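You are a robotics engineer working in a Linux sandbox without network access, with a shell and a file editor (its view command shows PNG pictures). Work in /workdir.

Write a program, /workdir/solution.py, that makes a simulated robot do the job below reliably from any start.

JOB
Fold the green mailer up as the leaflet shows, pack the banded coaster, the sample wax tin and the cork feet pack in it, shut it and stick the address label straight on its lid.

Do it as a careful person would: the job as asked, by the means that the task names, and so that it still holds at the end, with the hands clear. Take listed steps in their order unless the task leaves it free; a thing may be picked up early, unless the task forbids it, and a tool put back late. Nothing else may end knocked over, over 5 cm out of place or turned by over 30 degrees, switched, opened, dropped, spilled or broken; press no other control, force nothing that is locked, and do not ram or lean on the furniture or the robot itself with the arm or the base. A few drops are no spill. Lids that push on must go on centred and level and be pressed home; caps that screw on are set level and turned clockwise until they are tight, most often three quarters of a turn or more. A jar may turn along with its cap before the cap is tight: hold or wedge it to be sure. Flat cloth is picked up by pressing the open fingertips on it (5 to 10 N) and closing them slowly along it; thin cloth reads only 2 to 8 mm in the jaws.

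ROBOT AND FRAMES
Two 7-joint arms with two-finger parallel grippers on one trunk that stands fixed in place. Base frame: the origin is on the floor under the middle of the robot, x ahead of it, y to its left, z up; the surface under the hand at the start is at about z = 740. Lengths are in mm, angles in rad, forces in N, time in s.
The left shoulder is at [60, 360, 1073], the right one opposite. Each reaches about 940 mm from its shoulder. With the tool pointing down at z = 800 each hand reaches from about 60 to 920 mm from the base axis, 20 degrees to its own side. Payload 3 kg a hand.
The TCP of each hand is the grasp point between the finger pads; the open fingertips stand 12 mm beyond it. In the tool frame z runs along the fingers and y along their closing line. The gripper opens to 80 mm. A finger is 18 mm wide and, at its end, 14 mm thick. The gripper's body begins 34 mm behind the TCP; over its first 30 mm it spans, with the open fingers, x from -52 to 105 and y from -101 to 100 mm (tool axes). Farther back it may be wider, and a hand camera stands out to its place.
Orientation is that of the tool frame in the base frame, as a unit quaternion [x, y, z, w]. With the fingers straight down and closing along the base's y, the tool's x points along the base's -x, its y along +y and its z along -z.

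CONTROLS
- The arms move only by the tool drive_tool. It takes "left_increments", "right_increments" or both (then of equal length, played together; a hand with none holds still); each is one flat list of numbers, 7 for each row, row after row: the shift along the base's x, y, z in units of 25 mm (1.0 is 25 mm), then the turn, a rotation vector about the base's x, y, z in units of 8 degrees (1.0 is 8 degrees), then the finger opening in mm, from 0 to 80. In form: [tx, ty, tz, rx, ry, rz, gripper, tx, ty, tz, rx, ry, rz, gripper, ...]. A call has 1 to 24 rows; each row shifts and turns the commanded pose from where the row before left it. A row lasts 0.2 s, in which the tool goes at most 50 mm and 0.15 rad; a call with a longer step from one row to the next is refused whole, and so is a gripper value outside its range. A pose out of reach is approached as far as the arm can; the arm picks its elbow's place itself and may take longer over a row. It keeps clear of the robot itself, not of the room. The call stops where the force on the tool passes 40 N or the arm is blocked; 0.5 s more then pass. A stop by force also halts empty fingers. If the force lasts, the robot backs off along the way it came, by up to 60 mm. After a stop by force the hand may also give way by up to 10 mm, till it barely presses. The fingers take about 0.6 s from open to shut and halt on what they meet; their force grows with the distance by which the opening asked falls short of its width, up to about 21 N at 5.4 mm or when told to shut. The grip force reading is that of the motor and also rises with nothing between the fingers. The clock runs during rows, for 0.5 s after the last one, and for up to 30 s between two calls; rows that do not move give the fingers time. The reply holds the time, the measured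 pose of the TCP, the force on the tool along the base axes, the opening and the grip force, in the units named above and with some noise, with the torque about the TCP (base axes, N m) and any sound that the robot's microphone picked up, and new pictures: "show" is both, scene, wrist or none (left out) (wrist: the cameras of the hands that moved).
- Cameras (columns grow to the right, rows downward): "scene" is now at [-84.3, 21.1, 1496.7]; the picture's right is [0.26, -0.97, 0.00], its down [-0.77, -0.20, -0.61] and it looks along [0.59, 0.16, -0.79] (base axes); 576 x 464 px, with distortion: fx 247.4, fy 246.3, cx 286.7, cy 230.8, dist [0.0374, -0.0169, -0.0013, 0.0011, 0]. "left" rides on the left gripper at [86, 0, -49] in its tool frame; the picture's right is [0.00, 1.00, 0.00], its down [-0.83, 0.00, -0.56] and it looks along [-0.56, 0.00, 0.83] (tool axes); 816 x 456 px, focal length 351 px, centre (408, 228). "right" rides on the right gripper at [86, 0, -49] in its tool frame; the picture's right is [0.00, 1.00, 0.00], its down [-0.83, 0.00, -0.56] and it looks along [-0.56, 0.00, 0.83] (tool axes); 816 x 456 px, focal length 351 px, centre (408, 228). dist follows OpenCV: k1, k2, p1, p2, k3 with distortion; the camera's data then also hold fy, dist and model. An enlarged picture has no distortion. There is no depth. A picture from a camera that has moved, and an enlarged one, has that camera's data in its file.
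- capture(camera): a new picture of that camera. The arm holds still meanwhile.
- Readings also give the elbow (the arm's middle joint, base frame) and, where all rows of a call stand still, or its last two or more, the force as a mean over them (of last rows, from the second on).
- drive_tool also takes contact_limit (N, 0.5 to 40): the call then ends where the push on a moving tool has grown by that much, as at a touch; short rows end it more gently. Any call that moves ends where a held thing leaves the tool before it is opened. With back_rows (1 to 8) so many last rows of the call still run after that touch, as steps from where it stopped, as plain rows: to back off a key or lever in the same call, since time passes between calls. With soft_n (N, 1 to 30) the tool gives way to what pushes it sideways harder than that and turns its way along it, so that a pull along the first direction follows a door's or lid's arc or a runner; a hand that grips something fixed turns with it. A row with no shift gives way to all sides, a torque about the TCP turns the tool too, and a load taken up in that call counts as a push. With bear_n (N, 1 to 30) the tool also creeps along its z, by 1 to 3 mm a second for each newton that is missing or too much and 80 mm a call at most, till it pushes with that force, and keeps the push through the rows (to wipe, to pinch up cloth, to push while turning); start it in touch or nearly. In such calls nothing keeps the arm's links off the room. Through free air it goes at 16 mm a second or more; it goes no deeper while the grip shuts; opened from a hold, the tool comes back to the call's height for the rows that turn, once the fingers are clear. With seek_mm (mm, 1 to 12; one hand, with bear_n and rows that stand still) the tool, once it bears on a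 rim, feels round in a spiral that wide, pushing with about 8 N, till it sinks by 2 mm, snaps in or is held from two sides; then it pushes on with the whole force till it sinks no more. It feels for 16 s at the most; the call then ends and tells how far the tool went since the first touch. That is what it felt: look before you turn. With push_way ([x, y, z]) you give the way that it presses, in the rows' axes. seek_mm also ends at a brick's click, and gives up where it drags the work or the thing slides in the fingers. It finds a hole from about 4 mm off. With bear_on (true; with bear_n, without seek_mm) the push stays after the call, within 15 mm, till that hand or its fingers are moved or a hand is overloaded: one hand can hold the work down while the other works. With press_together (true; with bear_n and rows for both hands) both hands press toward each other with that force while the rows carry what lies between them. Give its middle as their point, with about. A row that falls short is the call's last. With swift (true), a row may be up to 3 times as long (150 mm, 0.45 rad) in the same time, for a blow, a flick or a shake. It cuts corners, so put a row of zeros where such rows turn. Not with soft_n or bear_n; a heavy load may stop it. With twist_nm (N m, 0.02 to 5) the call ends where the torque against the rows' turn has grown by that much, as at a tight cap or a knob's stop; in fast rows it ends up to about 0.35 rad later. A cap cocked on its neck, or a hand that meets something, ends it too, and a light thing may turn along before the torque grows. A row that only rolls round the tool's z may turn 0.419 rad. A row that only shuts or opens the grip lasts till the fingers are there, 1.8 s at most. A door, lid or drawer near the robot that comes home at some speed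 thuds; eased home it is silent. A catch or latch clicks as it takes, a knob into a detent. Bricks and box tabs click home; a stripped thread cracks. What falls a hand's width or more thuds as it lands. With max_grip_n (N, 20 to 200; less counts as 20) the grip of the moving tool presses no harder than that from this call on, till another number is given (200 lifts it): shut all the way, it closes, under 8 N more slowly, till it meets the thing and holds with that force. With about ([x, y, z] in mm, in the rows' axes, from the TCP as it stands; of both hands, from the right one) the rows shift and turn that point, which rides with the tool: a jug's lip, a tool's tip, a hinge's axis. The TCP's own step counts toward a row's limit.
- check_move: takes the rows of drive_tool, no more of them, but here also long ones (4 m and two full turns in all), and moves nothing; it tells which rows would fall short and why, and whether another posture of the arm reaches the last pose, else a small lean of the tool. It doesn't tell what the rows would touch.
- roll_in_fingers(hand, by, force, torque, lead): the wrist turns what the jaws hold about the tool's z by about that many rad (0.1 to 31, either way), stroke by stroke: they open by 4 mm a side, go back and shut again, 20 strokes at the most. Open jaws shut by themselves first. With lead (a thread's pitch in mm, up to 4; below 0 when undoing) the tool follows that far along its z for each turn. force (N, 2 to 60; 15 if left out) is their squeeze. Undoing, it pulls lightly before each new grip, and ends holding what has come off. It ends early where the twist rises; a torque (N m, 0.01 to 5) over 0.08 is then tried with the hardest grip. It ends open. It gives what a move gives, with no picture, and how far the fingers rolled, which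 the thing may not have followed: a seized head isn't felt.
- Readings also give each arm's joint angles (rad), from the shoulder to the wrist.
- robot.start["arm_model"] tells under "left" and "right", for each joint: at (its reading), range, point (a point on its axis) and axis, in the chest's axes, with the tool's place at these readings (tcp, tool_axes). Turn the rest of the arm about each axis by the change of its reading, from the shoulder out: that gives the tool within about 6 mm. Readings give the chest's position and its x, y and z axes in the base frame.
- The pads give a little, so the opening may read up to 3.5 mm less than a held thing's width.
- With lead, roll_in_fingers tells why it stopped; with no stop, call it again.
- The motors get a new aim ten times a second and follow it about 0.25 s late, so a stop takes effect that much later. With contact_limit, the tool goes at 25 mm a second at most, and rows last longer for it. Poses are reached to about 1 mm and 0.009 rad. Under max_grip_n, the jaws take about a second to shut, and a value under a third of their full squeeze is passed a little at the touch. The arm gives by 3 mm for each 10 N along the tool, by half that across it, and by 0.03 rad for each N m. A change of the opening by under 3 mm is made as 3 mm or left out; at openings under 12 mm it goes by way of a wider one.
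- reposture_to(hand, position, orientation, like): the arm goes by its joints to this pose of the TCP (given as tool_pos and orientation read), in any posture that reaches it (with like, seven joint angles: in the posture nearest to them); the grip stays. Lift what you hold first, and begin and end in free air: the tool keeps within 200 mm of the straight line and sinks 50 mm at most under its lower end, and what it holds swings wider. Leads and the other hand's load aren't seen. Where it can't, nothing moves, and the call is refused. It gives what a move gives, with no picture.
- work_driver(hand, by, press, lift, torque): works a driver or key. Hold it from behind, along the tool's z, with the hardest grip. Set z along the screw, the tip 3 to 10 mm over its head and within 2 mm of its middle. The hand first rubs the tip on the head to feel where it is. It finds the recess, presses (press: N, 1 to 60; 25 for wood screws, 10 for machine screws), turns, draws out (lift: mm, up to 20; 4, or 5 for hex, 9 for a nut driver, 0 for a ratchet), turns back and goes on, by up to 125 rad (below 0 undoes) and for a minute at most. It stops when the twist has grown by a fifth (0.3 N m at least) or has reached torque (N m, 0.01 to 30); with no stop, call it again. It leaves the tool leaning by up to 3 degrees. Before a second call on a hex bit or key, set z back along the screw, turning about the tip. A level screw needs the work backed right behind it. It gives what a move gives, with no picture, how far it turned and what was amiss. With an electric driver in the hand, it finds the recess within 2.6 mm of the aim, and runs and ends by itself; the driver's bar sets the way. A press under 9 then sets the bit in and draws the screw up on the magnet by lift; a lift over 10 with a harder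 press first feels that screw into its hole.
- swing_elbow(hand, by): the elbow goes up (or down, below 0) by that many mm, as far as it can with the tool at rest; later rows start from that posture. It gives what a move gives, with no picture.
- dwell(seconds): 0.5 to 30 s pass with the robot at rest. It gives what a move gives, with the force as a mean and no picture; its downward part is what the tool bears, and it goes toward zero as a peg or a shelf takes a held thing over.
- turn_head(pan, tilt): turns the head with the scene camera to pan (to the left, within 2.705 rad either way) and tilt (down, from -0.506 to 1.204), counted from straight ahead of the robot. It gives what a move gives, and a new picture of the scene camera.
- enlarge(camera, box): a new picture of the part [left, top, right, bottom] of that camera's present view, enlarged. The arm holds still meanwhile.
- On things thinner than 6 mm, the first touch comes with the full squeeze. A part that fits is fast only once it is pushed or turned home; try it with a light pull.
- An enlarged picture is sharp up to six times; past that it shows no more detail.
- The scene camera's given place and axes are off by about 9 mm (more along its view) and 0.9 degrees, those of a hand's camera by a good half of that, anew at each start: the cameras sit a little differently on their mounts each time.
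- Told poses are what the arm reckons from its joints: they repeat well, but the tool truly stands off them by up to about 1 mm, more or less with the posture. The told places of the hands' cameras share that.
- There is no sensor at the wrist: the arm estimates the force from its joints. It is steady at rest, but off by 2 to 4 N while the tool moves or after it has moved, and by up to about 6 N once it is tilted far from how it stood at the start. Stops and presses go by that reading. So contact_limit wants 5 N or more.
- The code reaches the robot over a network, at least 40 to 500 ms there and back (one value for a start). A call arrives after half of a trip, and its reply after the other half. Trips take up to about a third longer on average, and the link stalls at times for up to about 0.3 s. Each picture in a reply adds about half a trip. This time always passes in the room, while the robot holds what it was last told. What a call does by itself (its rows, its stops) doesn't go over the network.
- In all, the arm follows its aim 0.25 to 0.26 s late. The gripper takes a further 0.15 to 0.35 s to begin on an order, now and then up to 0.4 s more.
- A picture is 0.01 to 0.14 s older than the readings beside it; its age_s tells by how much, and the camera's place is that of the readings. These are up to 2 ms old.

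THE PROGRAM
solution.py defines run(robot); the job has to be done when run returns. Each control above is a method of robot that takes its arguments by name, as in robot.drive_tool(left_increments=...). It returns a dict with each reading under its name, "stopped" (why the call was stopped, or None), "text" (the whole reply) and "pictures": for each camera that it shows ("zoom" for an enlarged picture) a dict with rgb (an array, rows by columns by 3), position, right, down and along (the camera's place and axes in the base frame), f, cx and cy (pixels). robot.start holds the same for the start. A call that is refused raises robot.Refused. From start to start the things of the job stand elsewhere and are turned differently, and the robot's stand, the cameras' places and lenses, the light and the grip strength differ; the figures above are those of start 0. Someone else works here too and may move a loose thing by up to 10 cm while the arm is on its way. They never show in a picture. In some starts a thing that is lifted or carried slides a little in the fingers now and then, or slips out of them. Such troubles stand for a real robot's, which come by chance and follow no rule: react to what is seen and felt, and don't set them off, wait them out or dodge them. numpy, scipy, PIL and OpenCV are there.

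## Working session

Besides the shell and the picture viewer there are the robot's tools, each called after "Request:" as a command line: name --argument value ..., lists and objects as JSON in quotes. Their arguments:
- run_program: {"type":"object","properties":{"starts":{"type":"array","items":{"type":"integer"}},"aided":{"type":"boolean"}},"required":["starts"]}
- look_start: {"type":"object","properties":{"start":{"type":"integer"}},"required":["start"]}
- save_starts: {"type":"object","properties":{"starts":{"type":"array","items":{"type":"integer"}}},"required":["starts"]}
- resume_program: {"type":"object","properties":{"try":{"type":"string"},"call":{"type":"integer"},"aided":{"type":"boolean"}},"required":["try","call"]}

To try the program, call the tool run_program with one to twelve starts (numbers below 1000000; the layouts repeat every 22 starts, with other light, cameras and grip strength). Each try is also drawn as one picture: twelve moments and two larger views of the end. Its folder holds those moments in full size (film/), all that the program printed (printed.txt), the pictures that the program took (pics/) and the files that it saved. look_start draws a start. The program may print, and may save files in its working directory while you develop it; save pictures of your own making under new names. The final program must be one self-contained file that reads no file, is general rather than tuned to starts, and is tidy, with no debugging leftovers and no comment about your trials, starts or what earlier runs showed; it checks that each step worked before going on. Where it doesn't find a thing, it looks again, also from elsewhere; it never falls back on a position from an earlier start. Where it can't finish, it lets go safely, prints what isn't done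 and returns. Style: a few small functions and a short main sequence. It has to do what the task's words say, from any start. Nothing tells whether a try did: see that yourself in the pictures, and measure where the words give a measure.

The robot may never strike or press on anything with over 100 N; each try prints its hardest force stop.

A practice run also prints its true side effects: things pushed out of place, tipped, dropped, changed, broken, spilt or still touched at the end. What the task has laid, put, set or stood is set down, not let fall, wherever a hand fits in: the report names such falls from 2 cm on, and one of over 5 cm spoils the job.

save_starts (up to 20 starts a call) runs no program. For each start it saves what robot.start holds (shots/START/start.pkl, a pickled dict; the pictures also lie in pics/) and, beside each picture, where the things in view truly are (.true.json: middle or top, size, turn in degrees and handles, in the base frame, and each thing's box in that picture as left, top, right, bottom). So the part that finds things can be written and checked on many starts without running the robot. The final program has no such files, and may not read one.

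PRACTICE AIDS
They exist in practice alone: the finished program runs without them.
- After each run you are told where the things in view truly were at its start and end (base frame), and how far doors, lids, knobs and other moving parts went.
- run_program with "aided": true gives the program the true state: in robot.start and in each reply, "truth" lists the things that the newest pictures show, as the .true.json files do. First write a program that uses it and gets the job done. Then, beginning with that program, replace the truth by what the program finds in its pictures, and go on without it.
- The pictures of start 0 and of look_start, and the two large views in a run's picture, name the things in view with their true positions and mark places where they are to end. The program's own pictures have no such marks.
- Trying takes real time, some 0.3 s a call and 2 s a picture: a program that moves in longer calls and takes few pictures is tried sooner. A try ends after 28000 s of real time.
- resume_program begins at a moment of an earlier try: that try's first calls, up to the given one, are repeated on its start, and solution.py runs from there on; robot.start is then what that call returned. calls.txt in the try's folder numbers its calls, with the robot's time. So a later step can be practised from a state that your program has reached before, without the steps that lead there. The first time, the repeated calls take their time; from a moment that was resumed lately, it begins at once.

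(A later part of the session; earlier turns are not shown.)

Request:
run_program --starts '[235,236,226,228,232,233,234,237,238,239,240,241]'

```text
start 235: the program ran to its end; ended at 1021 s after 456 calls; force stops 0; side effects: none; picture: runs/152_start235/film.png
truly, at the start (base frame, mm): green mailer middle [453.0, 106.0, 741.0], turned -80.0 degrees; banded coaster middle [520.0, 409.0, 791.0], turned -90.0 degrees; green mailer inside top [457.0, 107.0, 743.0], turned -80.0 degrees; sample wax tin middle [432.0, 490.0, 748.0], turned 0.0 degrees; cork feet pack middle [615.0, 517.0, 748.0], turned -43.0 degrees; address label middle [544.0, -291.0, 815.0], turned -96.0 degrees; green mailer right back ear middle [570.0, -4.0, 741.0], turned to 0.0 degrees (shut 90.0, open 0.0); green mailer right lid wing middle [665.0, 24.0, 741.0], turned to 0.0 degrees (shut 90.0, open 0.0); green mailer right outer wall middle [477.0, -29.0, 741.0], turned to 0.0 degrees (shut 90.0, open 0.0); green mailer right wall top middle [483.0, -65.0, 741.0], turned to 0.0 degrees (shut 90.0, open 0.0); green mailer right inner wall middle [490.0, -101.0, 741.0], turned to 0.0 degrees (shut 90.0, open 0.0); green mailer back wall middle [549.0, 123.0, 741.0], turned to -0.0 degrees (shut 90.0, open 0.0); green mailer lid middle [644.0, 140.0, 741.0], turned to -0.0 degrees (shut 90.0, open 0.0); coaster stand middle [520.0, 409.0, 748.0], turned -120.0 degrees; green mailer left inner wall middle [417.0, 313.0, 741.0], turned to 0.0 degrees (shut 90.0, open 0.0); green mailer right front ear middle [381.0, -37.0, 741.0], turned to -0.0 degrees (shut 90.0, open 0.0)
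truly, at the end (base frame, mm): green mailer middle [533.0, 50.0, 741.0], turned -90.0 degrees; address label middle [533.0, 51.0, 808.0], turned -90.0 degrees; rod pad middle [397.0, 800.0, 759.0], turned -90.0 degrees; coaster stand middle [520.0, 409.0, 748.0], turned -120.0 degrees
truly, parts that move: green mailer right back ear turns from 90 (shut) to 0 (open) degrees: 0 at the start, 0 to 152.9 on the way, 89.6 at the end; green mailer right lid wing turns from 90 (shut) to 0 (open) degrees: 0 at the start, -1.4 to 150.3 on the way, 89.1 at the end; green mailer right outer wall turns from 90 (shut) to 0 (open) degrees: 0 at the start, -0.1 to 90.4 on the way, 89.6 at the end; green mailer right wall top turns from 90 (shut) to 0 (open) degrees: 0 at the start, 0 to 96.2 on the way, 88.5 at the end; green mailer right inner wall turns from 90 (shut) to 0 (open) degrees: 0 at the start, 0 to 108.3 on the way, 90.9 at the end; green mailer back wall turns from 90 (shut) to 0 (open) degrees: -0 at the start, -0 to 127.4 on the way, 90.6 at the end; green mailer lid turns from 90 (shut) to 0 (open) degrees: -0 at the start, -9.3 to 91.5 on the way, 91.5 at the end; green mailer left inner wall turns from 90 (shut) to 0 (open) degrees: 0 at the start, 0 to 106.9 on the way, 90 at the end

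start 236: the program ran to its end; ended at 1026 s after 533 calls; force stops 0; side effects: none; picture: runs/152_start236/film.png
truly, at the start (base frame, mm): green mailer middle [417.0, -18.0, 741.0], turned -68.0 degrees; banded coaster middle [380.0, 313.0, 791.0], turned 0.0 degrees; green mailer inside top [420.0, -16.0, 743.0], turned -68.0 degrees; sample wax tin middle [555.0, 348.0, 748.0], turned 22.0 degrees; cork feet pack middle [561.0, 254.0, 748.0], turned -22.0 degrees; address label middle [425.0, -403.0, 815.0], turned -76.0 degrees; green mailer left lid wing middle [553.0, 164.0, 741.0], turned to 0.0 degrees (shut 90.0, open 0.0); green mailer right back ear middle [554.0, -101.0, 741.0], turned to 0.0 degrees (shut 90.0, open 0.0); coaster stand middle [380.0, 313.0, 748.0], turned -115.0 degrees; green mailer right outer wall middle [468.0, -145.0, 741.0], turned to 0.0 degrees (shut 90.0, open 0.0); green mailer right wall top middle [482.0, -179.0, 741.0], turned to 0.0 degrees (shut 90.0, open 0.0); green mailer right inner wall middle [496.0, -212.0, 741.0], turned to 0.0 degrees (shut 90.0, open 0.0); green mailer left back ear middle [457.0, 138.0, 741.0], turned to 0.0 degrees (shut 90.0, open 0.0); green mailer right lid wing middle [641.0, -53.0, 741.0], turned to 0.0 degrees (shut 90.0, open 0.0); green mailer right front ear middle [376.0, -173.0, 741.0], turned to -0.0 degrees (shut 90.0, open 0.0); green mailer back wall middle [507.0, 19.0, 741.0], turned to -0.0 degrees (shut 90.0, open 0.0)
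truly, at the end (base frame, mm): green mailer middle [468.0, -18.0, 741.0], turned -90.0 degrees; address label middle [466.0, -19.0, 808.0], turned -89.0 degrees; rod pad middle [347.0, 700.0, 759.0], turned -90.0 degrees; label feeder middle [451.0, -396.0, 777.0], turned -76.0 degrees; small gauge middle [507.0, 698.0, 768.0], turned -90.0 degrees; nut board middle [437.0, 758.0, 750.0], turned -90.0 degrees; coaster stand middle [380.0, 313.0, 748.0], turned -115.0 degrees
truly, parts that move: green mailer left lid wing turns from 90 (shut) to 0 (open) degrees: 0 at the start, -1 to 147.6 on the way, 89.1 at the end; green mailer right back ear turns from 90 (shut) to 0 (open) degrees: 0 at the start, 0 to 155.1 on the way, 90 at the end; green mailer right outer wall turns from 90 (shut) to 0 (open) degrees: 0 at the start, -1.8 to 90.4 on the way, 89.6 at the end; green mailer right wall top turns from 90 (shut) to 0 (open) degrees: 0 at the start, 0 to 84.7 on the way, 81.6 at the end; green mailer right inner wall turns from 90 (shut) to 0 (open) degrees: 0 at the start, 0 to 130.4 on the way, 97.7 at the end; green mailer left back ear turns from 90 (shut) to 0 (open) degrees: 0 at the start, 0 to 154.2 on the way, 89.6 at the end; green mailer right lid wing turns from 90 (shut) to 0 (open) degrees: 0 at the start, -1.5 to 150.8 on the way, 89.1 at the end; green mailer right front ear turns from 90 (shut) to 0 (open) degrees: -0 at the start, -0 to 148.6 on the way, 89.6 at the end

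start 226: the program ran to its end; ended at 769 s after 420 calls; force stops 0; side effects: none; picture: runs/152_start226/film.png
truly, at the start (base frame, mm): green mailer middle [411.0, 77.0, 741.0], turned -110.0 degrees; banded coaster middle [440.0, 392.0, 791.0], turned 0.0 degrees; green mailer inside top [414.0, 76.0, 743.0], turned -110.0 degrees; sample wax tin middle [311.0, 281.0, 748.0], turned 62.0 degrees; cork feet pack middle [729.0, 258.0, 748.0], turned -16.0 degrees; address label middle [445.0, -345.0, 815.0], turned -95.0 degrees; green mailer right back ear middle [457.0, -77.0, 741.0], turned to 0.0 degrees (shut 90.0, open 0.0); green mailer back wall middle [502.0, 44.0, 741.0], turned to -0.0 degrees (shut 90.0, open 0.0); green mailer right lid wing middle [553.0, -99.0, 741.0], turned to 0.0 degrees (shut 90.0, open 0.0); green mailer lid middle [592.0, 11.0, 741.0], turned to -0.0 degrees (shut 90.0, open 0.0); green mailer right outer wall middle [363.0, -51.0, 741.0], turned to 0.0 degrees (shut 90.0, open 0.0); green mailer right wall top middle [351.0, -86.0, 741.0], turned to 0.0 degrees (shut 90.0, open 0.0); green mailer right inner wall middle [338.0, -120.0, 741.0], turned to 0.0 degrees (shut 90.0, open 0.0); coaster stand middle [440.0, 392.0, 748.0], turned -77.0 degrees; green mailer left inner wall middle [483.0, 275.0, 741.0], turned to 0.0 degrees (shut 90.0, open 0.0); green mailer tuck flap middle [679.0, -21.0, 741.0], turned to -0.0 degrees (shut 90.0, open 0.0)
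truly, at the end (base frame, mm): green mailer middle [436.0, 17.0, 741.0], turned -102.0 degrees; banded coaster middle [440.0, 392.0, 791.0], turned 0.0 degrees; green mailer inside top [440.0, 16.0, 743.0], turned -102.0 degrees; sample wax tin middle [311.0, 281.0, 748.0], turned 62.0 degrees; cork feet pack middle [729.0, 258.0, 748.0], turned -16.0 degrees; address label middle [445.0, -345.0, 815.0], turned -95.0 degrees; small gauge middle [457.0, 748.0, 768.0], turned -90.0 degrees; coaster stand middle [440.0, 392.0, 748.0], turned -77.0 degrees; label feeder middle [471.0, -348.0, 777.0], turned -95.0 degrees
truly, parts that move: green mailer right back ear turns from 90 (shut) to 0 (open) degrees: 0 at the start, 0 to 152.2 on the way, 89.5 at the end; green mailer back wall turns from 90 (shut) to 0 (open) degrees: -0 at the start, -0 to 137.1 on the way, 87.5 at the end; green mailer right lid wing turns from 90 (shut) to 0 (open) degrees: 0 at the start, -0.4 to 0.2 on the way, -0.3 at the end; green mailer lid turns from 90 (shut) to 0 (open) degrees: -0 at the start, -1.3 to 7.7 on the way, -0.5 at the end; green mailer right outer wall turns from 90 (shut) to 0 (open) degrees: 0 at the start, -1.9 to 90.4 on the way, 89.6 at the end; green mailer right wall top turns from 90 (shut) to 0 (open) degrees: 0 at the start, 0 to 90 on the way, 88.2 at the end; green mailer right inner wall turns from 90 (shut) to 0 (open) degrees: 0 at the start, 0 to 118.5 on the way, 91.2 at the end; green mailer left inner wall turns from 90 (shut) to 0 (open) degrees: 0 at the start, -1.2 to 14.1 on the way, -0.4 at the end

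start 228: the program ran to its end; ended at 909 s after 453 calls; force stops 0; side effects: none; picture: runs/152_start228/film.png
truly, at the start (base frame, mm): green mailer middle [521.0, -11.0, 741.0], turned -75.0 degrees; banded coaster middle [477.0, 285.0, 791.0], turned 0.0 degrees; green mailer inside top [524.0, -10.0, 743.0], turned -75.0 degrees; sample wax tin middle [613.0, 237.0, 748.0], turned -112.0 degrees; cork feet pack middle [812.0, 240.0, 748.0], turned 109.0 degrees; address label middle [443.0, -394.0, 815.0], turned -124.0 degrees; green mailer right back ear middle [648.0, -110.0, 741.0], turned to 0.0 degrees (shut 90.0, open 0.0); green mailer right wall top middle [567.0, -179.0, 741.0], turned to 0.0 degrees (shut 90.0, open 0.0); green mailer right outer wall middle [557.0, -143.0, 741.0], turned to 0.0 degrees (shut 90.0, open 0.0); green mailer right inner wall middle [577.0, -214.0, 741.0], turned to 0.0 degrees (shut 90.0, open 0.0); green mailer right lid wing middle [739.0, -72.0, 741.0], turned to 0.0 degrees (shut 90.0, open 0.0); green mailer right front ear middle [462.0, -161.0, 741.0], turned to -0.0 degrees (shut 90.0, open 0.0); green mailer back wall middle [615.0, 15.0, 741.0], turned to -0.0 degrees (shut 90.0, open 0.0); coaster stand middle [477.0, 285.0, 748.0], turned -102.0 degrees; green mailer lid middle [707.0, 40.0, 741.0], turned to -0.0 degrees (shut 90.0, open 0.0); green mailer left back ear middle [579.0, 138.0, 741.0], turned to 0.0 degrees (shut 90.0, open 0.0)
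truly, at the end (base frame, mm): green mailer middle [475.0, -28.0, 741.0], turned -89.0 degrees; address label middle [473.0, -28.0, 808.0], turned -89.0 degrees; rod pad middle [397.0, 700.0, 759.0], turned -90.0 degrees; label feeder middle [464.0, -409.0, 777.0], turned -123.0 degrees; small gauge middle [557.0, 698.0, 768.0], turned -90.0 degrees
truly, parts that move: green mailer right back ear turns from 90 (shut) to 0 (open) degrees: 0 at the start, 0 to 155.2 on the way, 89.6 at the end; green mailer right wall top turns from 90 (shut) to 0 (open) degrees: 0 at the start, 0 to 97.4 on the way, 89 at the end; green mailer right outer wall turns from 90 (shut) to 0 (open) degrees: 0 at the start, -0.2 to 90.4 on the way, 89.6 at the end; green mailer right inner wall turns from 90 (shut) to 0 (open) degrees: 0 at the start, 0 to 107.9 on the way, 90.4 at the end; green mailer right lid wing turns from 90 (shut) to 0 (open) degrees: 0 at the start, -1.4 to 148.9 on the way, 89.1 at the end; green mailer right front ear turns from 90 (shut) to 0 (open) degrees: -0 at the start, -0 to 147.6 on the way, 89.6 at the end; green mailer back wall turns from 90 (shut) to 0 (open) degrees: -0 at the start, -0 to 135 on the way, 90.8 at the end; green mailer lid turns from 90 (shut) to 0 (open) degrees: -0 at the start, -10.2 to 91.4 on the way, 91.4 at the end

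start 232: the program ran to its end; ended at 1148 s after 553 calls; force stops 0; side effects: none; picture: runs/152_start232/film.png
truly, at the start (base frame, mm): green mailer middle [497.0, 104.0, 741.0], turned -111.0 degrees; banded coaster middle [551.0, 389.0, 791.0], turned -90.0 degrees; green mailer inside top [500.0, 103.0, 743.0], turned -111.0 degrees; sample wax tin middle [764.0, 218.0, 748.0], turned -81.0 degrees; cork feet pack middle [711.0, 391.0, 748.0], turned -120.0 degrees; address label middle [546.0, -353.0, 815.0], turned -61.0 degrees; green mailer left front ear middle [454.0, 259.0, 741.0], turned to -0.0 degrees (shut 90.0, open 0.0); green mailer right back ear middle [539.0, -51.0, 741.0], turned to 0.0 degrees (shut 90.0, open 0.0); green mailer right lid wing middle [635.0, -76.0, 741.0], turned to 0.0 degrees (shut 90.0, open 0.0); green mailer right wall top middle [433.0, -58.0, 741.0], turned to 0.0 degrees (shut 90.0, open 0.0); green mailer left wall top middle [560.0, 266.0, 741.0], turned to 0.0 degrees (shut 90.0, open 0.0); green mailer left outer wall middle [547.0, 232.0, 741.0], turned to 0.0 degrees (shut 90.0, open 0.0); green mailer right outer wall middle [447.0, -23.0, 741.0], turned to 0.0 degrees (shut 90.0, open 0.0); green mailer right inner wall middle [420.0, -91.0, 741.0], turned to 0.0 degrees (shut 90.0, open 0.0); green mailer left inner wall middle [573.0, 300.0, 741.0], turned to 0.0 degrees (shut 90.0, open 0.0); coaster stand middle [551.0, 389.0, 748.0], turned -77.0 degrees
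truly, at the end (base frame, mm): green mailer middle [509.0, 37.0, 741.0], turned -90.0 degrees; address label middle [514.0, 40.0, 808.0], turned -90.0 degrees; rod pad middle [397.0, 750.0, 759.0], turned -90.0 degrees
truly, parts that move: green mailer left front ear turns from 90 (shut) to 0 (open) degrees: -0 at the start, -0 to 149.6 on the way, 89.6 at the end; green mailer right back ear turns from 90 (shut) to 0 (open) degrees: 0 at the start, -0.6 to 155.5 on the way, 89.6 at the end; green mailer right lid wing turns from 90 (shut) to 0 (open) degrees: 0 at the start, -1.5 to 150 on the way, 89.1 at the end; green mailer right wall top turns from 90 (shut) to 0 (open) degrees: 0 at the start, 0 to 96.8 on the way, 88.8 at the end; green mailer left wall top turns from 90 (shut) to 0 (open) degrees: 0 at the start, 0 to 98.4 on the way, 89.6 at the end; green mailer left outer wall turns from 90 (shut) to 0 (open) degrees: 0 at the start, 0 to 89.9 on the way, 89.6 at the end; green mailer right outer wall turns from 90 (shut) to 0 (open) degrees: 0 at the start, -2.4 to 90.4 on the way, 89.6 at the end; green mailer right inner wall turns from 90 (shut) to 0 (open) degrees: 0 at the start, 0 to 108.3 on the way, 90.5 at the end

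start 233: the program ran to its end; ended at 1223 s after 466 calls; force stops 0; side effects: none; picture: runs/152_start233/film.png
truly, at the start (base frame, mm): green mailer middle [472.0, 161.0, 741.0], turned -78.0 degrees; banded coaster middle [383.0, 439.0, 791.0], turned -90.0 degrees; green mailer inside top [476.0, 162.0, 743.0], turned -78.0 degrees; sample wax tin middle [758.0, 398.0, 748.0], turned 2.0 degrees; cork feet pack middle [570.0, 418.0, 748.0], turned -51.0 degrees; address label middle [464.0, -275.0, 815.0], turned -66.0 degrees; green mailer right lid wing middle [686.0, 86.0, 741.0], turned to 0.0 degrees (shut 90.0, open 0.0); green mailer right back ear middle [592.0, 54.0, 741.0], turned to 0.0 degrees (shut 90.0, open 0.0); mailer leaflet middle [732.0, -248.0, 873.0], turned -90.0 degrees; green mailer right inner wall middle [514.0, -45.0, 741.0], turned to 0.0 degrees (shut 90.0, open 0.0); green mailer right wall top middle [507.0, -9.0, 741.0], turned to 0.0 degrees (shut 90.0, open 0.0); green mailer right outer wall middle [500.0, 27.0, 741.0], turned to 0.0 degrees (shut 90.0, open 0.0); coaster stand middle [383.0, 439.0, 748.0], turned -75.0 degrees; green mailer left inner wall middle [429.0, 367.0, 741.0], turned to 0.0 degrees (shut 90.0, open 0.0); green mailer lid middle [661.0, 200.0, 741.0], turned to -0.0 degrees (shut 90.0, open 0.0); green mailer back wall middle [568.0, 181.0, 741.0], turned to -0.0 degrees (shut 90.0, open 0.0)
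truly, at the end (base frame, mm): green mailer middle [464.0, -19.0, 741.0], turned -89.0 degrees; address label middle [466.0, -19.0, 808.0], turned -89.0 degrees; coaster stand middle [383.0, 439.0, 748.0], turned -75.0 degrees
truly, parts that move: green mailer right lid wing turns from 90 (shut) to 0 (open) degrees: 0 at the start, -1.4 to 154.4 on the way, 90.5 at the end; green mailer right back ear turns from 90 (shut) to 0 (open) degrees: 0 at the start, 0 to 155.4 on the way, 89.6 at the end; green mailer right inner wall turns from 90 (shut) to 0 (open) degrees: 0 at the start, 0 to 117.9 on the way, 93.8 at the end; green mailer right wall top turns from 90 (shut) to 0 (open) degrees: 0 at the start, 0 to 88.9 on the way, 85.6 at the end; green mailer right outer wall turns from 90 (shut) to 0 (open) degrees: 0 at the start, -2.3 to 90.4 on the way, 89.6 at the end; green mailer left inner wall turns from 90 (shut) to 0 (open) degrees: 0 at the start, -0.1 to 105.5 on the way, 89.6 at the end; green mailer lid turns from 90 (shut) to 0 (open) degrees: -0 at the start, -9.5 to 91.5 on the way, 91.5 at the end; green mailer back wall turns from 90 (shut) to 0 (open) degrees: -0 at the start, -0 to 137.4 on the way, 90.7 at the end

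start 234: the program ran to its end; ended at 1042 s after 526 calls; force stops 0; side effects: none; picture: runs/152_start234/film.png
truly, at the start (base frame, mm): green mailer middle [518.0, -19.0, 741.0], turned -67.0 degrees; banded coaster middle [526.0, 302.0, 791.0], turned -90.0 degrees; green mailer inside top [522.0, -17.0, 743.0], turned -67.0 degrees; sample wax tin middle [790.0, 237.0, 748.0], turned 50.0 degrees; cork feet pack middle [654.0, 314.0, 748.0], turned -114.0 degrees; address label middle [608.0, -381.0, 815.0], turned -75.0 degrees; green mailer right wall top middle [585.0, -179.0, 741.0], turned to 0.0 degrees (shut 90.0, open 0.0); green mailer right inner wall middle [599.0, -213.0, 741.0], turned to 0.0 degrees (shut 90.0, open 0.0); green mailer right outer wall middle [571.0, -145.0, 741.0], turned to 0.0 degrees (shut 90.0, open 0.0); green mailer right back ear middle [656.0, -101.0, 741.0], turned to 0.0 degrees (shut 90.0, open 0.0); green mailer right front ear middle [479.0, -175.0, 741.0], turned to -0.0 degrees (shut 90.0, open 0.0); coaster stand middle [526.0, 302.0, 748.0], turned -109.0 degrees; label feeder middle [633.0, -374.0, 777.0], turned -75.0 degrees; green mailer right lid wing middle [743.0, -52.0, 741.0], turned to 0.0 degrees (shut 90.0, open 0.0); green mailer left inner wall middle [438.0, 175.0, 741.0], turned to 0.0 degrees (shut 90.0, open 0.0); green mailer back wall middle [608.0, 19.0, 741.0], turned to -0.0 degrees (shut 90.0, open 0.0)
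truly, at the end (base frame, mm): green mailer middle [497.0, -15.0, 741.0], turned -90.0 degrees; address label middle [498.0, -14.0, 808.0], turned -89.0 degrees; rod pad middle [447.0, 700.0, 759.0], turned -90.0 degrees
truly, parts that move: green mailer right wall top turns from 90 (shut) to 0 (open) degrees: 0 at the start, 0 to 96.8 on the way, 89 at the end; green mailer right inner wall turns from 90 (shut) to 0 (open) degrees: 0 at the start, 0 to 111.4 on the way, 90.4 at the end; green mailer right outer wall turns from 90 (shut) to 0 (open) degrees: 0 at the start, -0.1 to 90.4 on the way, 89.6 at the end; green mailer right back ear turns from 90 (shut) to 0 (open) degrees: 0 at the start, 0 to 154.9 on the way, 89.6 at the end; green mailer right front ear turns from 90 (shut) to 0 (open) degrees: -0 at the start, -0 to 147.8 on the way, 89.6 at the end; green mailer right lid wing turns from 90 (shut) to 0 (open) degrees: 0 at the start, -1.4 to 148.4 on the way, 89.1 at the end; green mailer left inner wall turns from 90 (shut) to 0 (open) degrees: 0 at the start, 0 to 106.6 on the way, 89.9 at the end; green mailer back wall turns from 90 (shut) to 0 (open) degrees: -0 at the start, -0 to 135 on the way, 90.6 at the end

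start 237: the program ran to its end; ended at 881 s after 474 calls; force stops 0; side effects: none; picture: runs/152_start237/film.png
truly, at the start (base frame, mm): green mailer middle [462.0, 85.0, 741.0], turned -79.0 degrees; banded coaster middle [580.0, 379.0, 791.0], turned -90.0 degrees; green mailer inside top [466.0, 86.0, 743.0], turned -79.0 degrees; sample wax tin middle [648.0, 496.0, 748.0], turned -39.0 degrees; cork feet pack middle [694.0, 353.0, 748.0], turned 112.0 degrees; address label middle [489.0, -304.0, 815.0], turned -71.0 degrees; green mailer right front ear middle [392.0, -60.0, 741.0], turned to -0.0 degrees (shut 90.0, open 0.0); green mailer left inner wall middle [422.0, 291.0, 741.0], turned to 0.0 degrees (shut 90.0, open 0.0); green mailer right outer wall middle [488.0, -50.0, 741.0], turned to 0.0 degrees (shut 90.0, open 0.0); green mailer right wall top middle [495.0, -86.0, 741.0], turned to 0.0 degrees (shut 90.0, open 0.0); green mailer left wall top middle [429.0, 255.0, 741.0], turned to 0.0 degrees (shut 90.0, open 0.0); green mailer right inner wall middle [502.0, -121.0, 741.0], turned to 0.0 degrees (shut 90.0, open 0.0); coaster stand middle [580.0, 379.0, 748.0], turned -128.0 degrees; green mailer front wall middle [366.0, 66.0, 741.0], turned to 0.0 degrees (shut 90.0, open 0.0); green mailer left outer wall middle [436.0, 219.0, 741.0], turned to 0.0 degrees (shut 90.0, open 0.0); green mailer right back ear middle [581.0, -23.0, 741.0], turned to 0.0 degrees (shut 90.0, open 0.0)
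truly, at the end (base frame, mm): green mailer middle [525.0, 56.0, 741.0], turned -89.0 degrees; address label middle [527.0, 56.0, 808.0], turned -88.0 degrees; rod pad middle [397.0, 800.0, 759.0], turned -90.0 degrees
truly, parts that move: green mailer right front ear turns from 90 (shut) to 0 (open) degrees: -0 at the start, -0 to 149 on the way, 89.6 at the end; green mailer left inner wall turns from 90 (shut) to 0 (open) degrees: 0 at the start, 0 to 108.3 on the way, 90 at the end; green mailer right outer wall turns from 90 (shut) to 0 (open) degrees: 0 at the start, -1.7 to 90.4 on the way, 89.6 at the end; green mailer right wall top turns from 90 (shut) to 0 (open) degrees: 0 at the start, 0 to 94.9 on the way, 91.2 at the end; green mailer left wall top turns from 90 (shut) to 0 (open) degrees: 0 at the start, 0 to 98.4 on the way, 89.4 at the end; green mailer right inner wall turns from 90 (shut) to 0 (open) degrees: 0 at the start, 0 to 131.9 on the way, 88.2 at the end; green mailer front wall turns from 90 (shut) to 0 (open) degrees: 0 at the start, -24.1 to 121.4 on the way, 89.4 at the end; green mailer left outer wall turns from 90 (shut) to 0 (open) degrees: 0 at the start, 0 to 90.4 on the way, 89.6 at the end

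start 238: the program ran to its end; ended at 738 s after 362 calls; force stops 4, the hardest at 73 N; side effects: none; picture: runs/152_start238/film.png
truly, at the start (base frame, mm): green mailer middle [550.0, 120.0, 741.0], turned -106.0 degrees; banded coaster middle [477.0, 417.0, 791.0], turned 0.0 degrees; green mailer inside top [554.0, 119.0, 743.0], turned -106.0 degrees; sample wax tin middle [652.0, 508.0, 748.0], turned -14.0 degrees; cork feet pack middle [754.0, 317.0, 748.0], turned 21.0 degrees; address label middle [422.0, -256.0, 815.0], turned -113.0 degrees; coaster stand middle [477.0, 417.0, 748.0], turned -53.0 degrees; green mailer left front ear middle [492.0, 270.0, 741.0], turned to -0.0 degrees (shut 90.0, open 0.0); green mailer right front ear middle [423.0, 22.0, 741.0], turned to -0.0 degrees (shut 90.0, open 0.0); green mailer right wall top middle [504.0, -47.0, 741.0], turned to 0.0 degrees (shut 90.0, open 0.0); green mailer right inner wall middle [494.0, -82.0, 741.0], turned to 0.0 degrees (shut 90.0, open 0.0); green mailer right outer wall middle [513.0, -12.0, 741.0], turned to 0.0 degrees (shut 90.0, open 0.0); green mailer front wall middle [457.0, 146.0, 741.0], turned to 0.0 degrees (shut 90.0, open 0.0); green mailer left wall top middle [597.0, 287.0, 741.0], turned to 0.0 degrees (shut 90.0, open 0.0); green mailer left outer wall middle [587.0, 252.0, 741.0], turned to 0.0 degrees (shut 90.0, open 0.0); green mailer left inner wall middle [607.0, 322.0, 741.0], turned to 0.0 degrees (shut 90.0, open 0.0)
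truly, at the end (base frame, mm): green mailer middle [511.0, 91.0, 741.0], turned -90.0 degrees; banded coaster middle [475.0, 416.0, 791.0], turned 31.0 degrees; green mailer inside top [515.0, 91.0, 743.0], turned -90.0 degrees; sample wax tin middle [652.0, 508.0, 748.0], turned -14.0 degrees; cork feet pack middle [754.0, 317.0, 748.0], turned 21.0 degrees; address label middle [422.0, -256.0, 815.0], turned -113.0 degrees; coaster stand middle [476.0, 416.0, 748.0], turned -53.0 degrees; rod pad middle [397.0, 800.0, 759.0], turned -90.0 degrees
truly, parts that move: green mailer left front ear turns from 90 (shut) to 0 (open) degrees: -0 at the start, -0 to 145.8 on the way, 84.2 at the end; green mailer right front ear turns from 90 (shut) to 0 (open) degrees: -0 at the start, -0 to 150.9 on the way, 89.5 at the end; green mailer right wall top turns from 90 (shut) to 0 (open) degrees: 0 at the start, 0 to 94.9 on the way, 93.2 at the end; green mailer right inner wall turns from 90 (shut) to 0 (open) degrees: 0 at the start, 0 to 125.9 on the way, 86.2 at the end; green mailer right outer wall turns from 90 (shut) to 0 (open) degrees: 0 at the start, -1.7 to 90.4 on the way, 89.6 at the end; green mailer front wall turns from 90 (shut) to 0 (open) degrees: 0 at the start, -24.7 to 120.7 on the way, 87.5 at the end; green mailer left wall top turns from 90 (shut) to 0 (open) degrees: 0 at the start, -0.1 to 9.4 on the way, -0.1 at the end; green mailer left outer wall turns from 90 (shut) to 0 (open) degrees: 0 at the start, 0 to 38.4 on the way, 19 at the end

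start 239: the program ran to its end; ended at 1097 s after 476 calls; force stops 0; side effects: none; picture: runs/152_start239/film.png
truly, at the start (base frame, mm): green mailer middle [448.0, -34.0, 741.0], turned -96.0 degrees; banded coaster middle [451.0, 292.0, 791.0], turned 0.0 degrees; green mailer inside top [452.0, -34.0, 743.0], turned -96.0 degrees; sample wax tin middle [772.0, 320.0, 748.0], turned -174.0 degrees; cork feet pack middle [693.0, 400.0, 748.0], turned 179.0 degrees; address label middle [542.0, -414.0, 815.0], turned -73.0 degrees; coaster stand middle [451.0, 292.0, 748.0], turned -89.0 degrees; green mailer left inner wall middle [470.0, 175.0, 741.0], turned to 0.0 degrees (shut 90.0, open 0.0); mailer leaflet middle [782.0, -398.0, 873.0], turned -90.0 degrees; green mailer left wall top middle [467.0, 139.0, 741.0], turned to 0.0 degrees (shut 90.0, open 0.0); green mailer left back ear middle [557.0, 84.0, 741.0], turned to 0.0 degrees (shut 90.0, open 0.0); green mailer right lid wing middle [629.0, -171.0, 741.0], turned to 0.0 degrees (shut 90.0, open 0.0); green mailer left outer wall middle [463.0, 102.0, 741.0], turned to 0.0 degrees (shut 90.0, open 0.0); label feeder middle [567.0, -407.0, 777.0], turned -73.0 degrees; green mailer right back ear middle [530.0, -172.0, 741.0], turned to 0.0 degrees (shut 90.0, open 0.0); green mailer left lid wing middle [654.0, 62.0, 741.0], turned to 0.0 degrees (shut 90.0, open 0.0)
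truly, at the end (base frame, mm): green mailer middle [487.0, -19.0, 741.0], turned -90.0 degrees; banded coaster middle [493.0, -50.0, 749.0], turned -88.0 degrees; green mailer inside top [491.0, -19.0, 743.0], turned -90.0 degrees; sample wax tin middle [499.0, -47.0, 763.0], turned -113.0 degrees; address label middle [489.0, -18.0, 808.0], turned -89.0 degrees; rod pad middle [397.0, 700.0, 759.0], turned -90.0 degrees; small gauge middle [557.0, 698.0, 768.0], turned -90.0 degrees; label feeder middle [568.0, -406.0, 777.0], turned -73.0 degrees
truly, parts that move: green mailer left inner wall turns from 90 (shut) to 0 (open) degrees: 0 at the start, -0.1 to 108.6 on the way, 90.8 at the end; green mailer left wall top turns from 90 (shut) to 0 (open) degrees: 0 at the start, 0 to 98.2 on the way, 88.6 at the end; green mailer left back ear turns from 90 (shut) to 0 (open) degrees: 0 at the start, 0 to 153.2 on the way, 89.6 at the end; green mailer right lid wing turns from 90 (shut) to 0 (open) degrees: 0 at the start, -1.5 to 151.2 on the way, 89.1 at the end; green mailer left outer wall turns from 90 (shut) to 0 (open) degrees: 0 at the start, -1.1 to 90.4 on the way, 89.6 at the end; green mailer right back ear turns from 90 (shut) to 0 (open) degrees: 0 at the start, 0 to 155.1 on the way, 90 at the end; green mailer left lid wing turns from 90 (shut) to 0 (open) degrees: 0 at the start, -1 to 152.9 on the way, 90.6 at the end; green mailer lid turns from 90 (shut) to 0 (open) degrees: -0 at the start, -9.4 to 91.5 on the way, 91.4 at the end

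start 240: the program ran to its end; ended at 437 s after 163 calls; force stops 1, the hardest at 40 N; side effects: none; picture: runs/152_start240/film.png
truly, at the start (base frame, mm): green mailer middle [538.0, 107.0, 741.0], turned -89.0 degrees; banded coaster middle [514.0, 466.0, 791.0], turned -90.0 degrees; green mailer inside top [542.0, 107.0, 743.0], turned -89.0 degrees; sample wax tin middle [715.0, 392.0, 748.0], turned -175.0 degrees; cork feet pack middle [634.0, 436.0, 748.0], turned -119.0 degrees; address label middle [542.0, -256.0, 815.0], turned -79.0 degrees; green mailer right back ear middle [636.0, -21.0, 741.0], turned to 0.0 degrees (shut 90.0, open 0.0); green mailer right lid wing middle [734.0, -7.0, 741.0], turned to 0.0 degrees (shut 90.0, open 0.0); green mailer back wall middle [635.0, 108.0, 741.0], turned to -0.0 degrees (shut 90.0, open 0.0); green mailer lid middle [731.0, 110.0, 741.0], turned to -0.0 degrees (shut 90.0, open 0.0); green mailer right outer wall middle [540.0, -30.0, 741.0], turned to 0.0 degrees (shut 90.0, open 0.0); green mailer right wall top middle [540.0, -67.0, 741.0], turned to 0.0 degrees (shut 90.0, open 0.0); green mailer right inner wall middle [541.0, -104.0, 741.0], turned to 0.0 degrees (shut 90.0, open 0.0); green mailer tuck flap middle [823.0, 111.0, 741.0], turned to -0.0 degrees (shut 90.0, open 0.0); label feeder middle [567.0, -251.0, 777.0], turned -79.0 degrees; green mailer right front ear middle [443.0, -24.0, 741.0], turned to -0.0 degrees (shut 90.0, open 0.0)
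truly, at the end (base frame, mm): green mailer middle [446.0, 98.0, 799.0], turned -82.0 degrees; banded coaster middle [514.0, 466.0, 791.0], turned -90.0 degrees; green mailer inside top [449.0, 99.0, 796.0], turned -82.0 degrees; sample wax tin middle [715.0, 392.0, 748.0], turned -175.0 degrees; cork feet pack middle [634.0, 436.0, 748.0], turned -119.0 degrees; address label middle [542.0, -256.0, 815.0], turned -79.0 degrees; green mailer left inner wall middle [427.0, 307.0, 805.0], turned to -0.0 degrees (shut 90.0, open 0.0); coaster stand middle [514.0, 466.0, 748.0], turned -74.0 degrees; rod pad middle [397.0, 800.0, 759.0], turned -90.0 degrees; green mailer left wall top middle [428.0, 271.0, 803.0], turned to 0.0 degrees (shut 90.0, open 0.0)
truly, parts that move: green mailer right back ear turns from 90 (shut) to 0 (open) degrees: 0 at the start, 0 to 154 on the way, 88.8 at the end; green mailer right lid wing turns from 90 (shut) to 0 (open) degrees: 0 at the start, 0 to 0.2 on the way, 0.2 at the end; green mailer back wall turns from 90 (shut) to 0 (open) degrees: -0 at the start, -0 to 136.2 on the way, 63.1 at the end; green mailer lid turns from 90 (shut) to 0 (open) degrees: -0 at the start, -1.4 to 8.2 on the way, -0.2 at the end; green mailer right outer wall turns from 90 (shut) to 0 (open) degrees: 0 at the start, -1.2 to 2 on the way, 0.3 at the end; green mailer right wall top turns from 90 (shut) to 0 (open) degrees: 0 at the start, 0 to 10.2 on the way, 0.8 at the end; green mailer right inner wall turns from 90 (shut) to 0 (open) degrees: 0 at the start, 0 to 9 on the way, 0.9 at the end; green mailer tuck flap turns from 90 (shut) to 0 (open) degrees: -0 at the start, -0 to 0.6 on the way, 0.5 at the end

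start 241: the program ran to its end; ended at 757 s after 351 calls; force stops 0; side effects: none; picture: runs/152_start241/film.png
truly, at the start (base frame, mm): green mailer middle [444.0, -21.0, 741.0], turned -79.0 degrees; banded coaster middle [414.0, 353.0, 791.0], turned -90.0 degrees; green mailer inside top [448.0, -20.0, 743.0], turned -79.0 degrees; sample wax tin middle [574.0, 345.0, 748.0], turned 170.0 degrees; cork feet pack middle [681.0, 352.0, 748.0], turned -23.0 degrees; address label middle [485.0, -379.0, 815.0], turned -106.0 degrees; green mailer right wall top middle [476.0, -192.0, 741.0], turned to 0.0 degrees (shut 90.0, open 0.0); green mailer right inner wall middle [483.0, -227.0, 741.0], turned to 0.0 degrees (shut 90.0, open 0.0); green mailer right outer wall middle [469.0, -155.0, 741.0], turned to 0.0 degrees (shut 90.0, open 0.0); green mailer right back ear middle [562.0, -129.0, 741.0], turned to 0.0 degrees (shut 90.0, open 0.0); label feeder middle [510.0, -386.0, 777.0], turned -106.0 degrees; green mailer right front ear middle [373.0, -165.0, 741.0], turned to -0.0 degrees (shut 90.0, open 0.0); green mailer right lid wing middle [657.0, -99.0, 741.0], turned to 0.0 degrees (shut 90.0, open 0.0); green mailer back wall middle [540.0, -2.0, 741.0], turned to -0.0 degrees (shut 90.0, open 0.0); coaster stand middle [414.0, 353.0, 748.0], turned -104.0 degrees; mailer leaflet middle [717.0, -397.0, 873.0], turned -92.0 degrees
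truly, at the end (base frame, mm): green mailer middle [512.0, 36.0, 741.0], turned -93.0 degrees; banded coaster middle [414.0, 353.0, 791.0], turned -90.0 degrees; green mailer inside top [516.0, 35.0, 743.0], turned -93.0 degrees; sample wax tin middle [574.0, 345.0, 748.0], turned 170.0 degrees; cork feet pack middle [681.0, 352.0, 748.0], turned -23.0 degrees; address label middle [485.0, -379.0, 815.0], turned -106.0 degrees; rod pad middle [347.0, 700.0, 759.0], turned -90.0 degrees; small gauge middle [507.0, 698.0, 768.0], turned -90.0 degrees; label feeder middle [510.0, -386.0, 777.0], turned -106.0 degrees; coaster stand middle [414.0, 353.0, 748.0], turned -104.0 degrees; nut board middle [437.0, 758.0, 750.0], turned -90.0 degrees
truly, parts that move: green mailer right wall top turns from 90 (shut) to 0 (open) degrees: 0 at the start, -0.3 to 10.3 on the way, 0.2 at the end; green mailer right inner wall turns from 90 (shut) to 0 (open) degrees: 0 at the start, 0 to 9.3 on the way, 0.5 at the end; green mailer right outer wall turns from 90 (shut) to 0 (open) degrees: 0 at the start, -1 to 45.3 on the way, 18.3 at the end; green mailer right back ear turns from 90 (shut) to 0 (open) degrees: 0 at the start, -0.6 to 154.7 on the way, 88.7 at the end; green mailer right front ear turns from 90 (shut) to 0 (open) degrees: -0 at the start, -0 to 147 on the way, 85.1 at the end; green mailer right lid wing turns from 90 (shut) to 0 (open) degrees: 0 at the start, 0 to 0.2 on the way, 0.1 at the end; green mailer back wall turns from 90 (shut) to 0 (open) degrees: -0 at the start, -0 to 136.1 on the way, 67.6 at the end; green mailer lid turns from 90 (shut) to 0 (open) degrees: -0 at the start, -1.4 to 11.7 on the way, -0.2 at the end
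```

```bash
cd /workdir; for s in 226 238 240 241; do echo == $s; grep -v '^~' runs/152_start$s/log.txt | cut -f1 | grep -E 'STEP|SNAG|Not done|REFUSED|NOTE' | cut -c1-210 | tail -14; done; echo; for s in 235 236 228 232 233 234 237 239; do echo == $s; grep -E 'SNAG|Not done|REFUSED|GAP|PINCH' runs/152_start$s/log.txt | cut -f1 | cut -c1-160; done
```

```text
== 226
STEP 2 call 98 t=170 fold_ears 
STEP 3 call 124 t=229 fold_ears 
STEP 4 call 150 t=288 crease_flap 
STEP 5 call 180 t=338 close_side 
SNAG 202 the front is not folded far enough |  | [] None None? L [-3 -8 22] 76.0/0 R [ 0 -1  1] 0.0/23
#242 NOTE close_side/first_wall:8 ['stopped in row 10 (right hand): the held thing left the tool; the commanded pose is now the measured one']
#254 NOTE close_side/first_wall:11 ['heard: click, click']
STEP 6 call 261 t=534 close_side 
SNAG 285 the outer is not folded far enough |  | [] None None? L [-1  0 -2] 0.0/23 R [-2 -2  3] 2.9/18
SNAG 317 the outer is not folded far enough |  | [] None None? L [ 0  0 -1] 0.0/23 R [0 0 4] 2.9/19
SNAG 349 the outer is not folded far enough |  | [] None None? L [-1  2 -1] 0.0/24 R [-2 -1  2] 2.9/19
SNAG 381 the outer is not folded far enough |  | [] None None? L [ 1  1 -1] 0.0/24 R [ 0 -2  2] 2.9/19
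SNAG 413 the outer is not folded far enough |  | [] None None? L [ 1 -2 -3] 0.0/24 R [ 2 -1  1] 2.9/19
Not done: roll the left wall over; pack the coaster; pack the tin; pack the cork feet; fold the left wing in; fold the right wing and the tuck flap in; shut the lid; stick the label on; press the label down
== 238
#222 NOTE close_side/first_wall:10 ['stopped in row 3 (right hand): the held thing left the tool; the commanded pose is now the measured one']
#232 NOTE close_side/first_wall:11 ['stopped in row 5 (right hand): the held thing left the tool; the commanded pose is now the measured one']
#236 NOTE close_side/first_wall:11 ['heard: click, click']
STEP 6 call 243 t=525 close_side 
SNAG 267 the outer is not folded far enough |  | [] None None? L [-2  1  1] 0.0/31 R [ 1 -2  0] 2.6/22
#286 NOTE close_side/second_wall:7 ['stopped in row 4 (left hand): the force on the tool passed its limit at 49 N (the readings are from after the stop); the commanded pose is now the measured one']
SNAG 289 a move was stopped: stopped in row 4 (left hand): the force on the tool passed its limit at 49 N (the readings are from after the stop); the commanded pose is now the measured one |  | [] None None? L 
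#308 NOTE close_side/second_wall:7 ['stopped in row 4 (left hand): the force on the tool passed its limit at 73 N (the readings are from after the stop); the commanded pose is now the measured one']
SNAG 311 a move was stopped: stopped in row 4 (left hand): the force on the tool passed its limit at 73 N (the readings are from after the stop); the commanded pose is now the measured one |  | [] None None? L 
#330 NOTE close_side/second_wall:7 ['stopped in row 4 (left hand): the force on the tool passed its limit at 45 N (the readings are from after the stop); the commanded pose is now the measured one']
SNAG 333 a move was stopped: stopped in row 4 (left hand): the force on the tool passed its limit at 45 N (the readings are from after the stop); the commanded pose is now the measured one |  | [] None None? L 
#352 NOTE close_side/second_wall:7 ['stopped in row 4 (left hand): the force on the tool passed its limit at 44 N (the readings are from after the stop); the commanded pose is now the measured one']
SNAG 355 a move was stopped: stopped in row 4 (left hand): the force on the tool passed its limit at 44 N (the readings are from after the stop); the commanded pose is now the measured one |  | [] None None? L 
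Not done: roll the left wall over; pack the coaster; pack the tin; pack the cork feet; fold the left wing in; fold the right wing and the tuck flap in; shut the lid; stick the label on; press the label down
== 240
STEP 0 call 1 t=1 survey 
STEP 1 call 30 t=53 raise_walls 
STEP 2 call 97 t=186 fold_ears 
STEP 3 call 123 t=249 fold_ears 
#143 NOTE fold_ears/leave_front:3 ['stopped in row 5 (left hand): the force on the tool passed its limit at 40 N (the readings are from after the stop); the commanded pose is now the measured one']
SNAG 146 a move was stopped: stopped in row 5 (left hand): the force on the tool passed its limit at 40 N (the readings are from after the stop); the commanded pose is now the measured one |  | [] None None? L 
Not done: fold the right ears in; crease the right flap; roll the right wall over; roll the left wall over; pack the coaster; pack the tin; pack the cork feet; fold the left wing in; fold the right wing and the
== 241
STEP 0 call 1 t=1 survey 
STEP 1 call 31 t=62 raise_walls 
STEP 2 call 94 t=200 fold_ears 
SNAG 121 the back ear is not folded far enough |  | [] None None? L [-2  1  0] 0.0/21 R [-2 -2  0] 35.6/0
STEP 3 call 151 t=349 fold_ears 
STEP 4 call 177 t=416 crease_flap 
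SNAG 208 the outer is not folded far enough |  | [] None None? L [-1  0  0] 35.6/0 R [-2 -1 -1] 0.0/21
SNAG 243 the outer is not folded far enough |  | [] None None? L [0 1 0] 35.6/0 R [-2  1  0] 0.0/22
SNAG 278 the outer is not folded far enough |  | [] None None? L [1 1 0] 35.6/0 R [-3 -1 -1] 0.0/22
SNAG 313 the outer is not folded far enough |  | [] None None? L [0 0 0] 35.6/0 R [-2  0  0] 0.0/22
SNAG 348 the outer is not folded far enough |  | [] None None? L [-1  0  0] 35.6/0 R [-1 -2 -1] 0.0/22
Not done: crease the right flap; roll the right wall over; roll the left wall over; pack the coaster; pack the tin; pack the cork feet; fold the left wing in; fold the right wing and the tuck flap in; shut the 

== 235
GAP -4.6
PINCH (-1, 38, 30)
== 236
SNAG 296 the tin is not where it was |  | [] None None? L [-1  1 -1] 62.1/0 R [ 0  0 -1] 36.5/0
SNAG 313 a move was stopped: stopped in row 3 (left hand): the held thing left the tool; the commanded pose is now the measured one |  | [] None None? L [ 1  0 
SNAG 372 a move was stopped: stopped in row 3 (left hand): the held thing left the tool; the commanded pose is now the measured one |  | [] None None? L [-1  0 
GAP -3.9
PINCH (-1, 52, 30)
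== 228
GAP -3.6
PINCH (-1, 38, 14)
== 232
SNAG 122 the back ear is not folded far enough |  | [] None None? L [0 1 1] 0.0/23 R [ 1  0 -2] 35.6/0
SNAG 230 the front is not folded far enough |  | [] None None? L [ 2 -7 21] 75.7/0 R [ 0  1 -1] 0.0/22
SNAG 260 the front is not folded far enough |  | [] None None? L [ 2 -4 22] 76.2/1 R [3 1 0] 0.0/22
GAP -4.2
PINCH (-1, 38, 30)
== 233
GAP -4.2
PINCH (-1, 38, 30)
== 234
SNAG 296 a move was stopped: stopped in row 6 (left hand): the held thing left the tool; the commanded pose is now the measured one |  | [] None None? L [-1 -2 
SNAG 332 a move was stopped: stopped (left hand): the held thing left the tool; the commanded pose is now the measured one |  | [] None None? L [-1  0  1] 22.1/
GAP -4.6
PINCH (-1, 52, 30)
== 237
GAP -4.9
PINCH (-1, 38, 30)
== 239
GAP -4.1
PINCH (1, 38, 30)
REFUSED stick_label/lay_label:3 reposture_to it found no way there; nothing moved [-1.16, 0.85, 1.8, 2.46, -1.67, 0.52, -3.13]
REFUSED stick_label/lay_label:3 reposture_to it found no way there; nothing moved [-1.09, 1.11, 1.81, 2.47, -1.76, 0.75, -3.17]
REFUSED stick_label/lay_label:3 reposture_to it found no way there; nothing moved [-1.03, 1.36, 1.83, 2.48, -1.86, 0.98, -3.23]
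REFUSED stick_label/lay_label:3 reposture_to it found no way there; nothing moved [-1.25, 0.6, 1.82, 2.45, -1.56, 0.29, -3.11]
REFUSED stick_label/lay_label:3 reposture_to it found no way there; nothing moved [-0.96, 1.61, 1.86, 2.5, -1.95, 1.2, -3.3]
```

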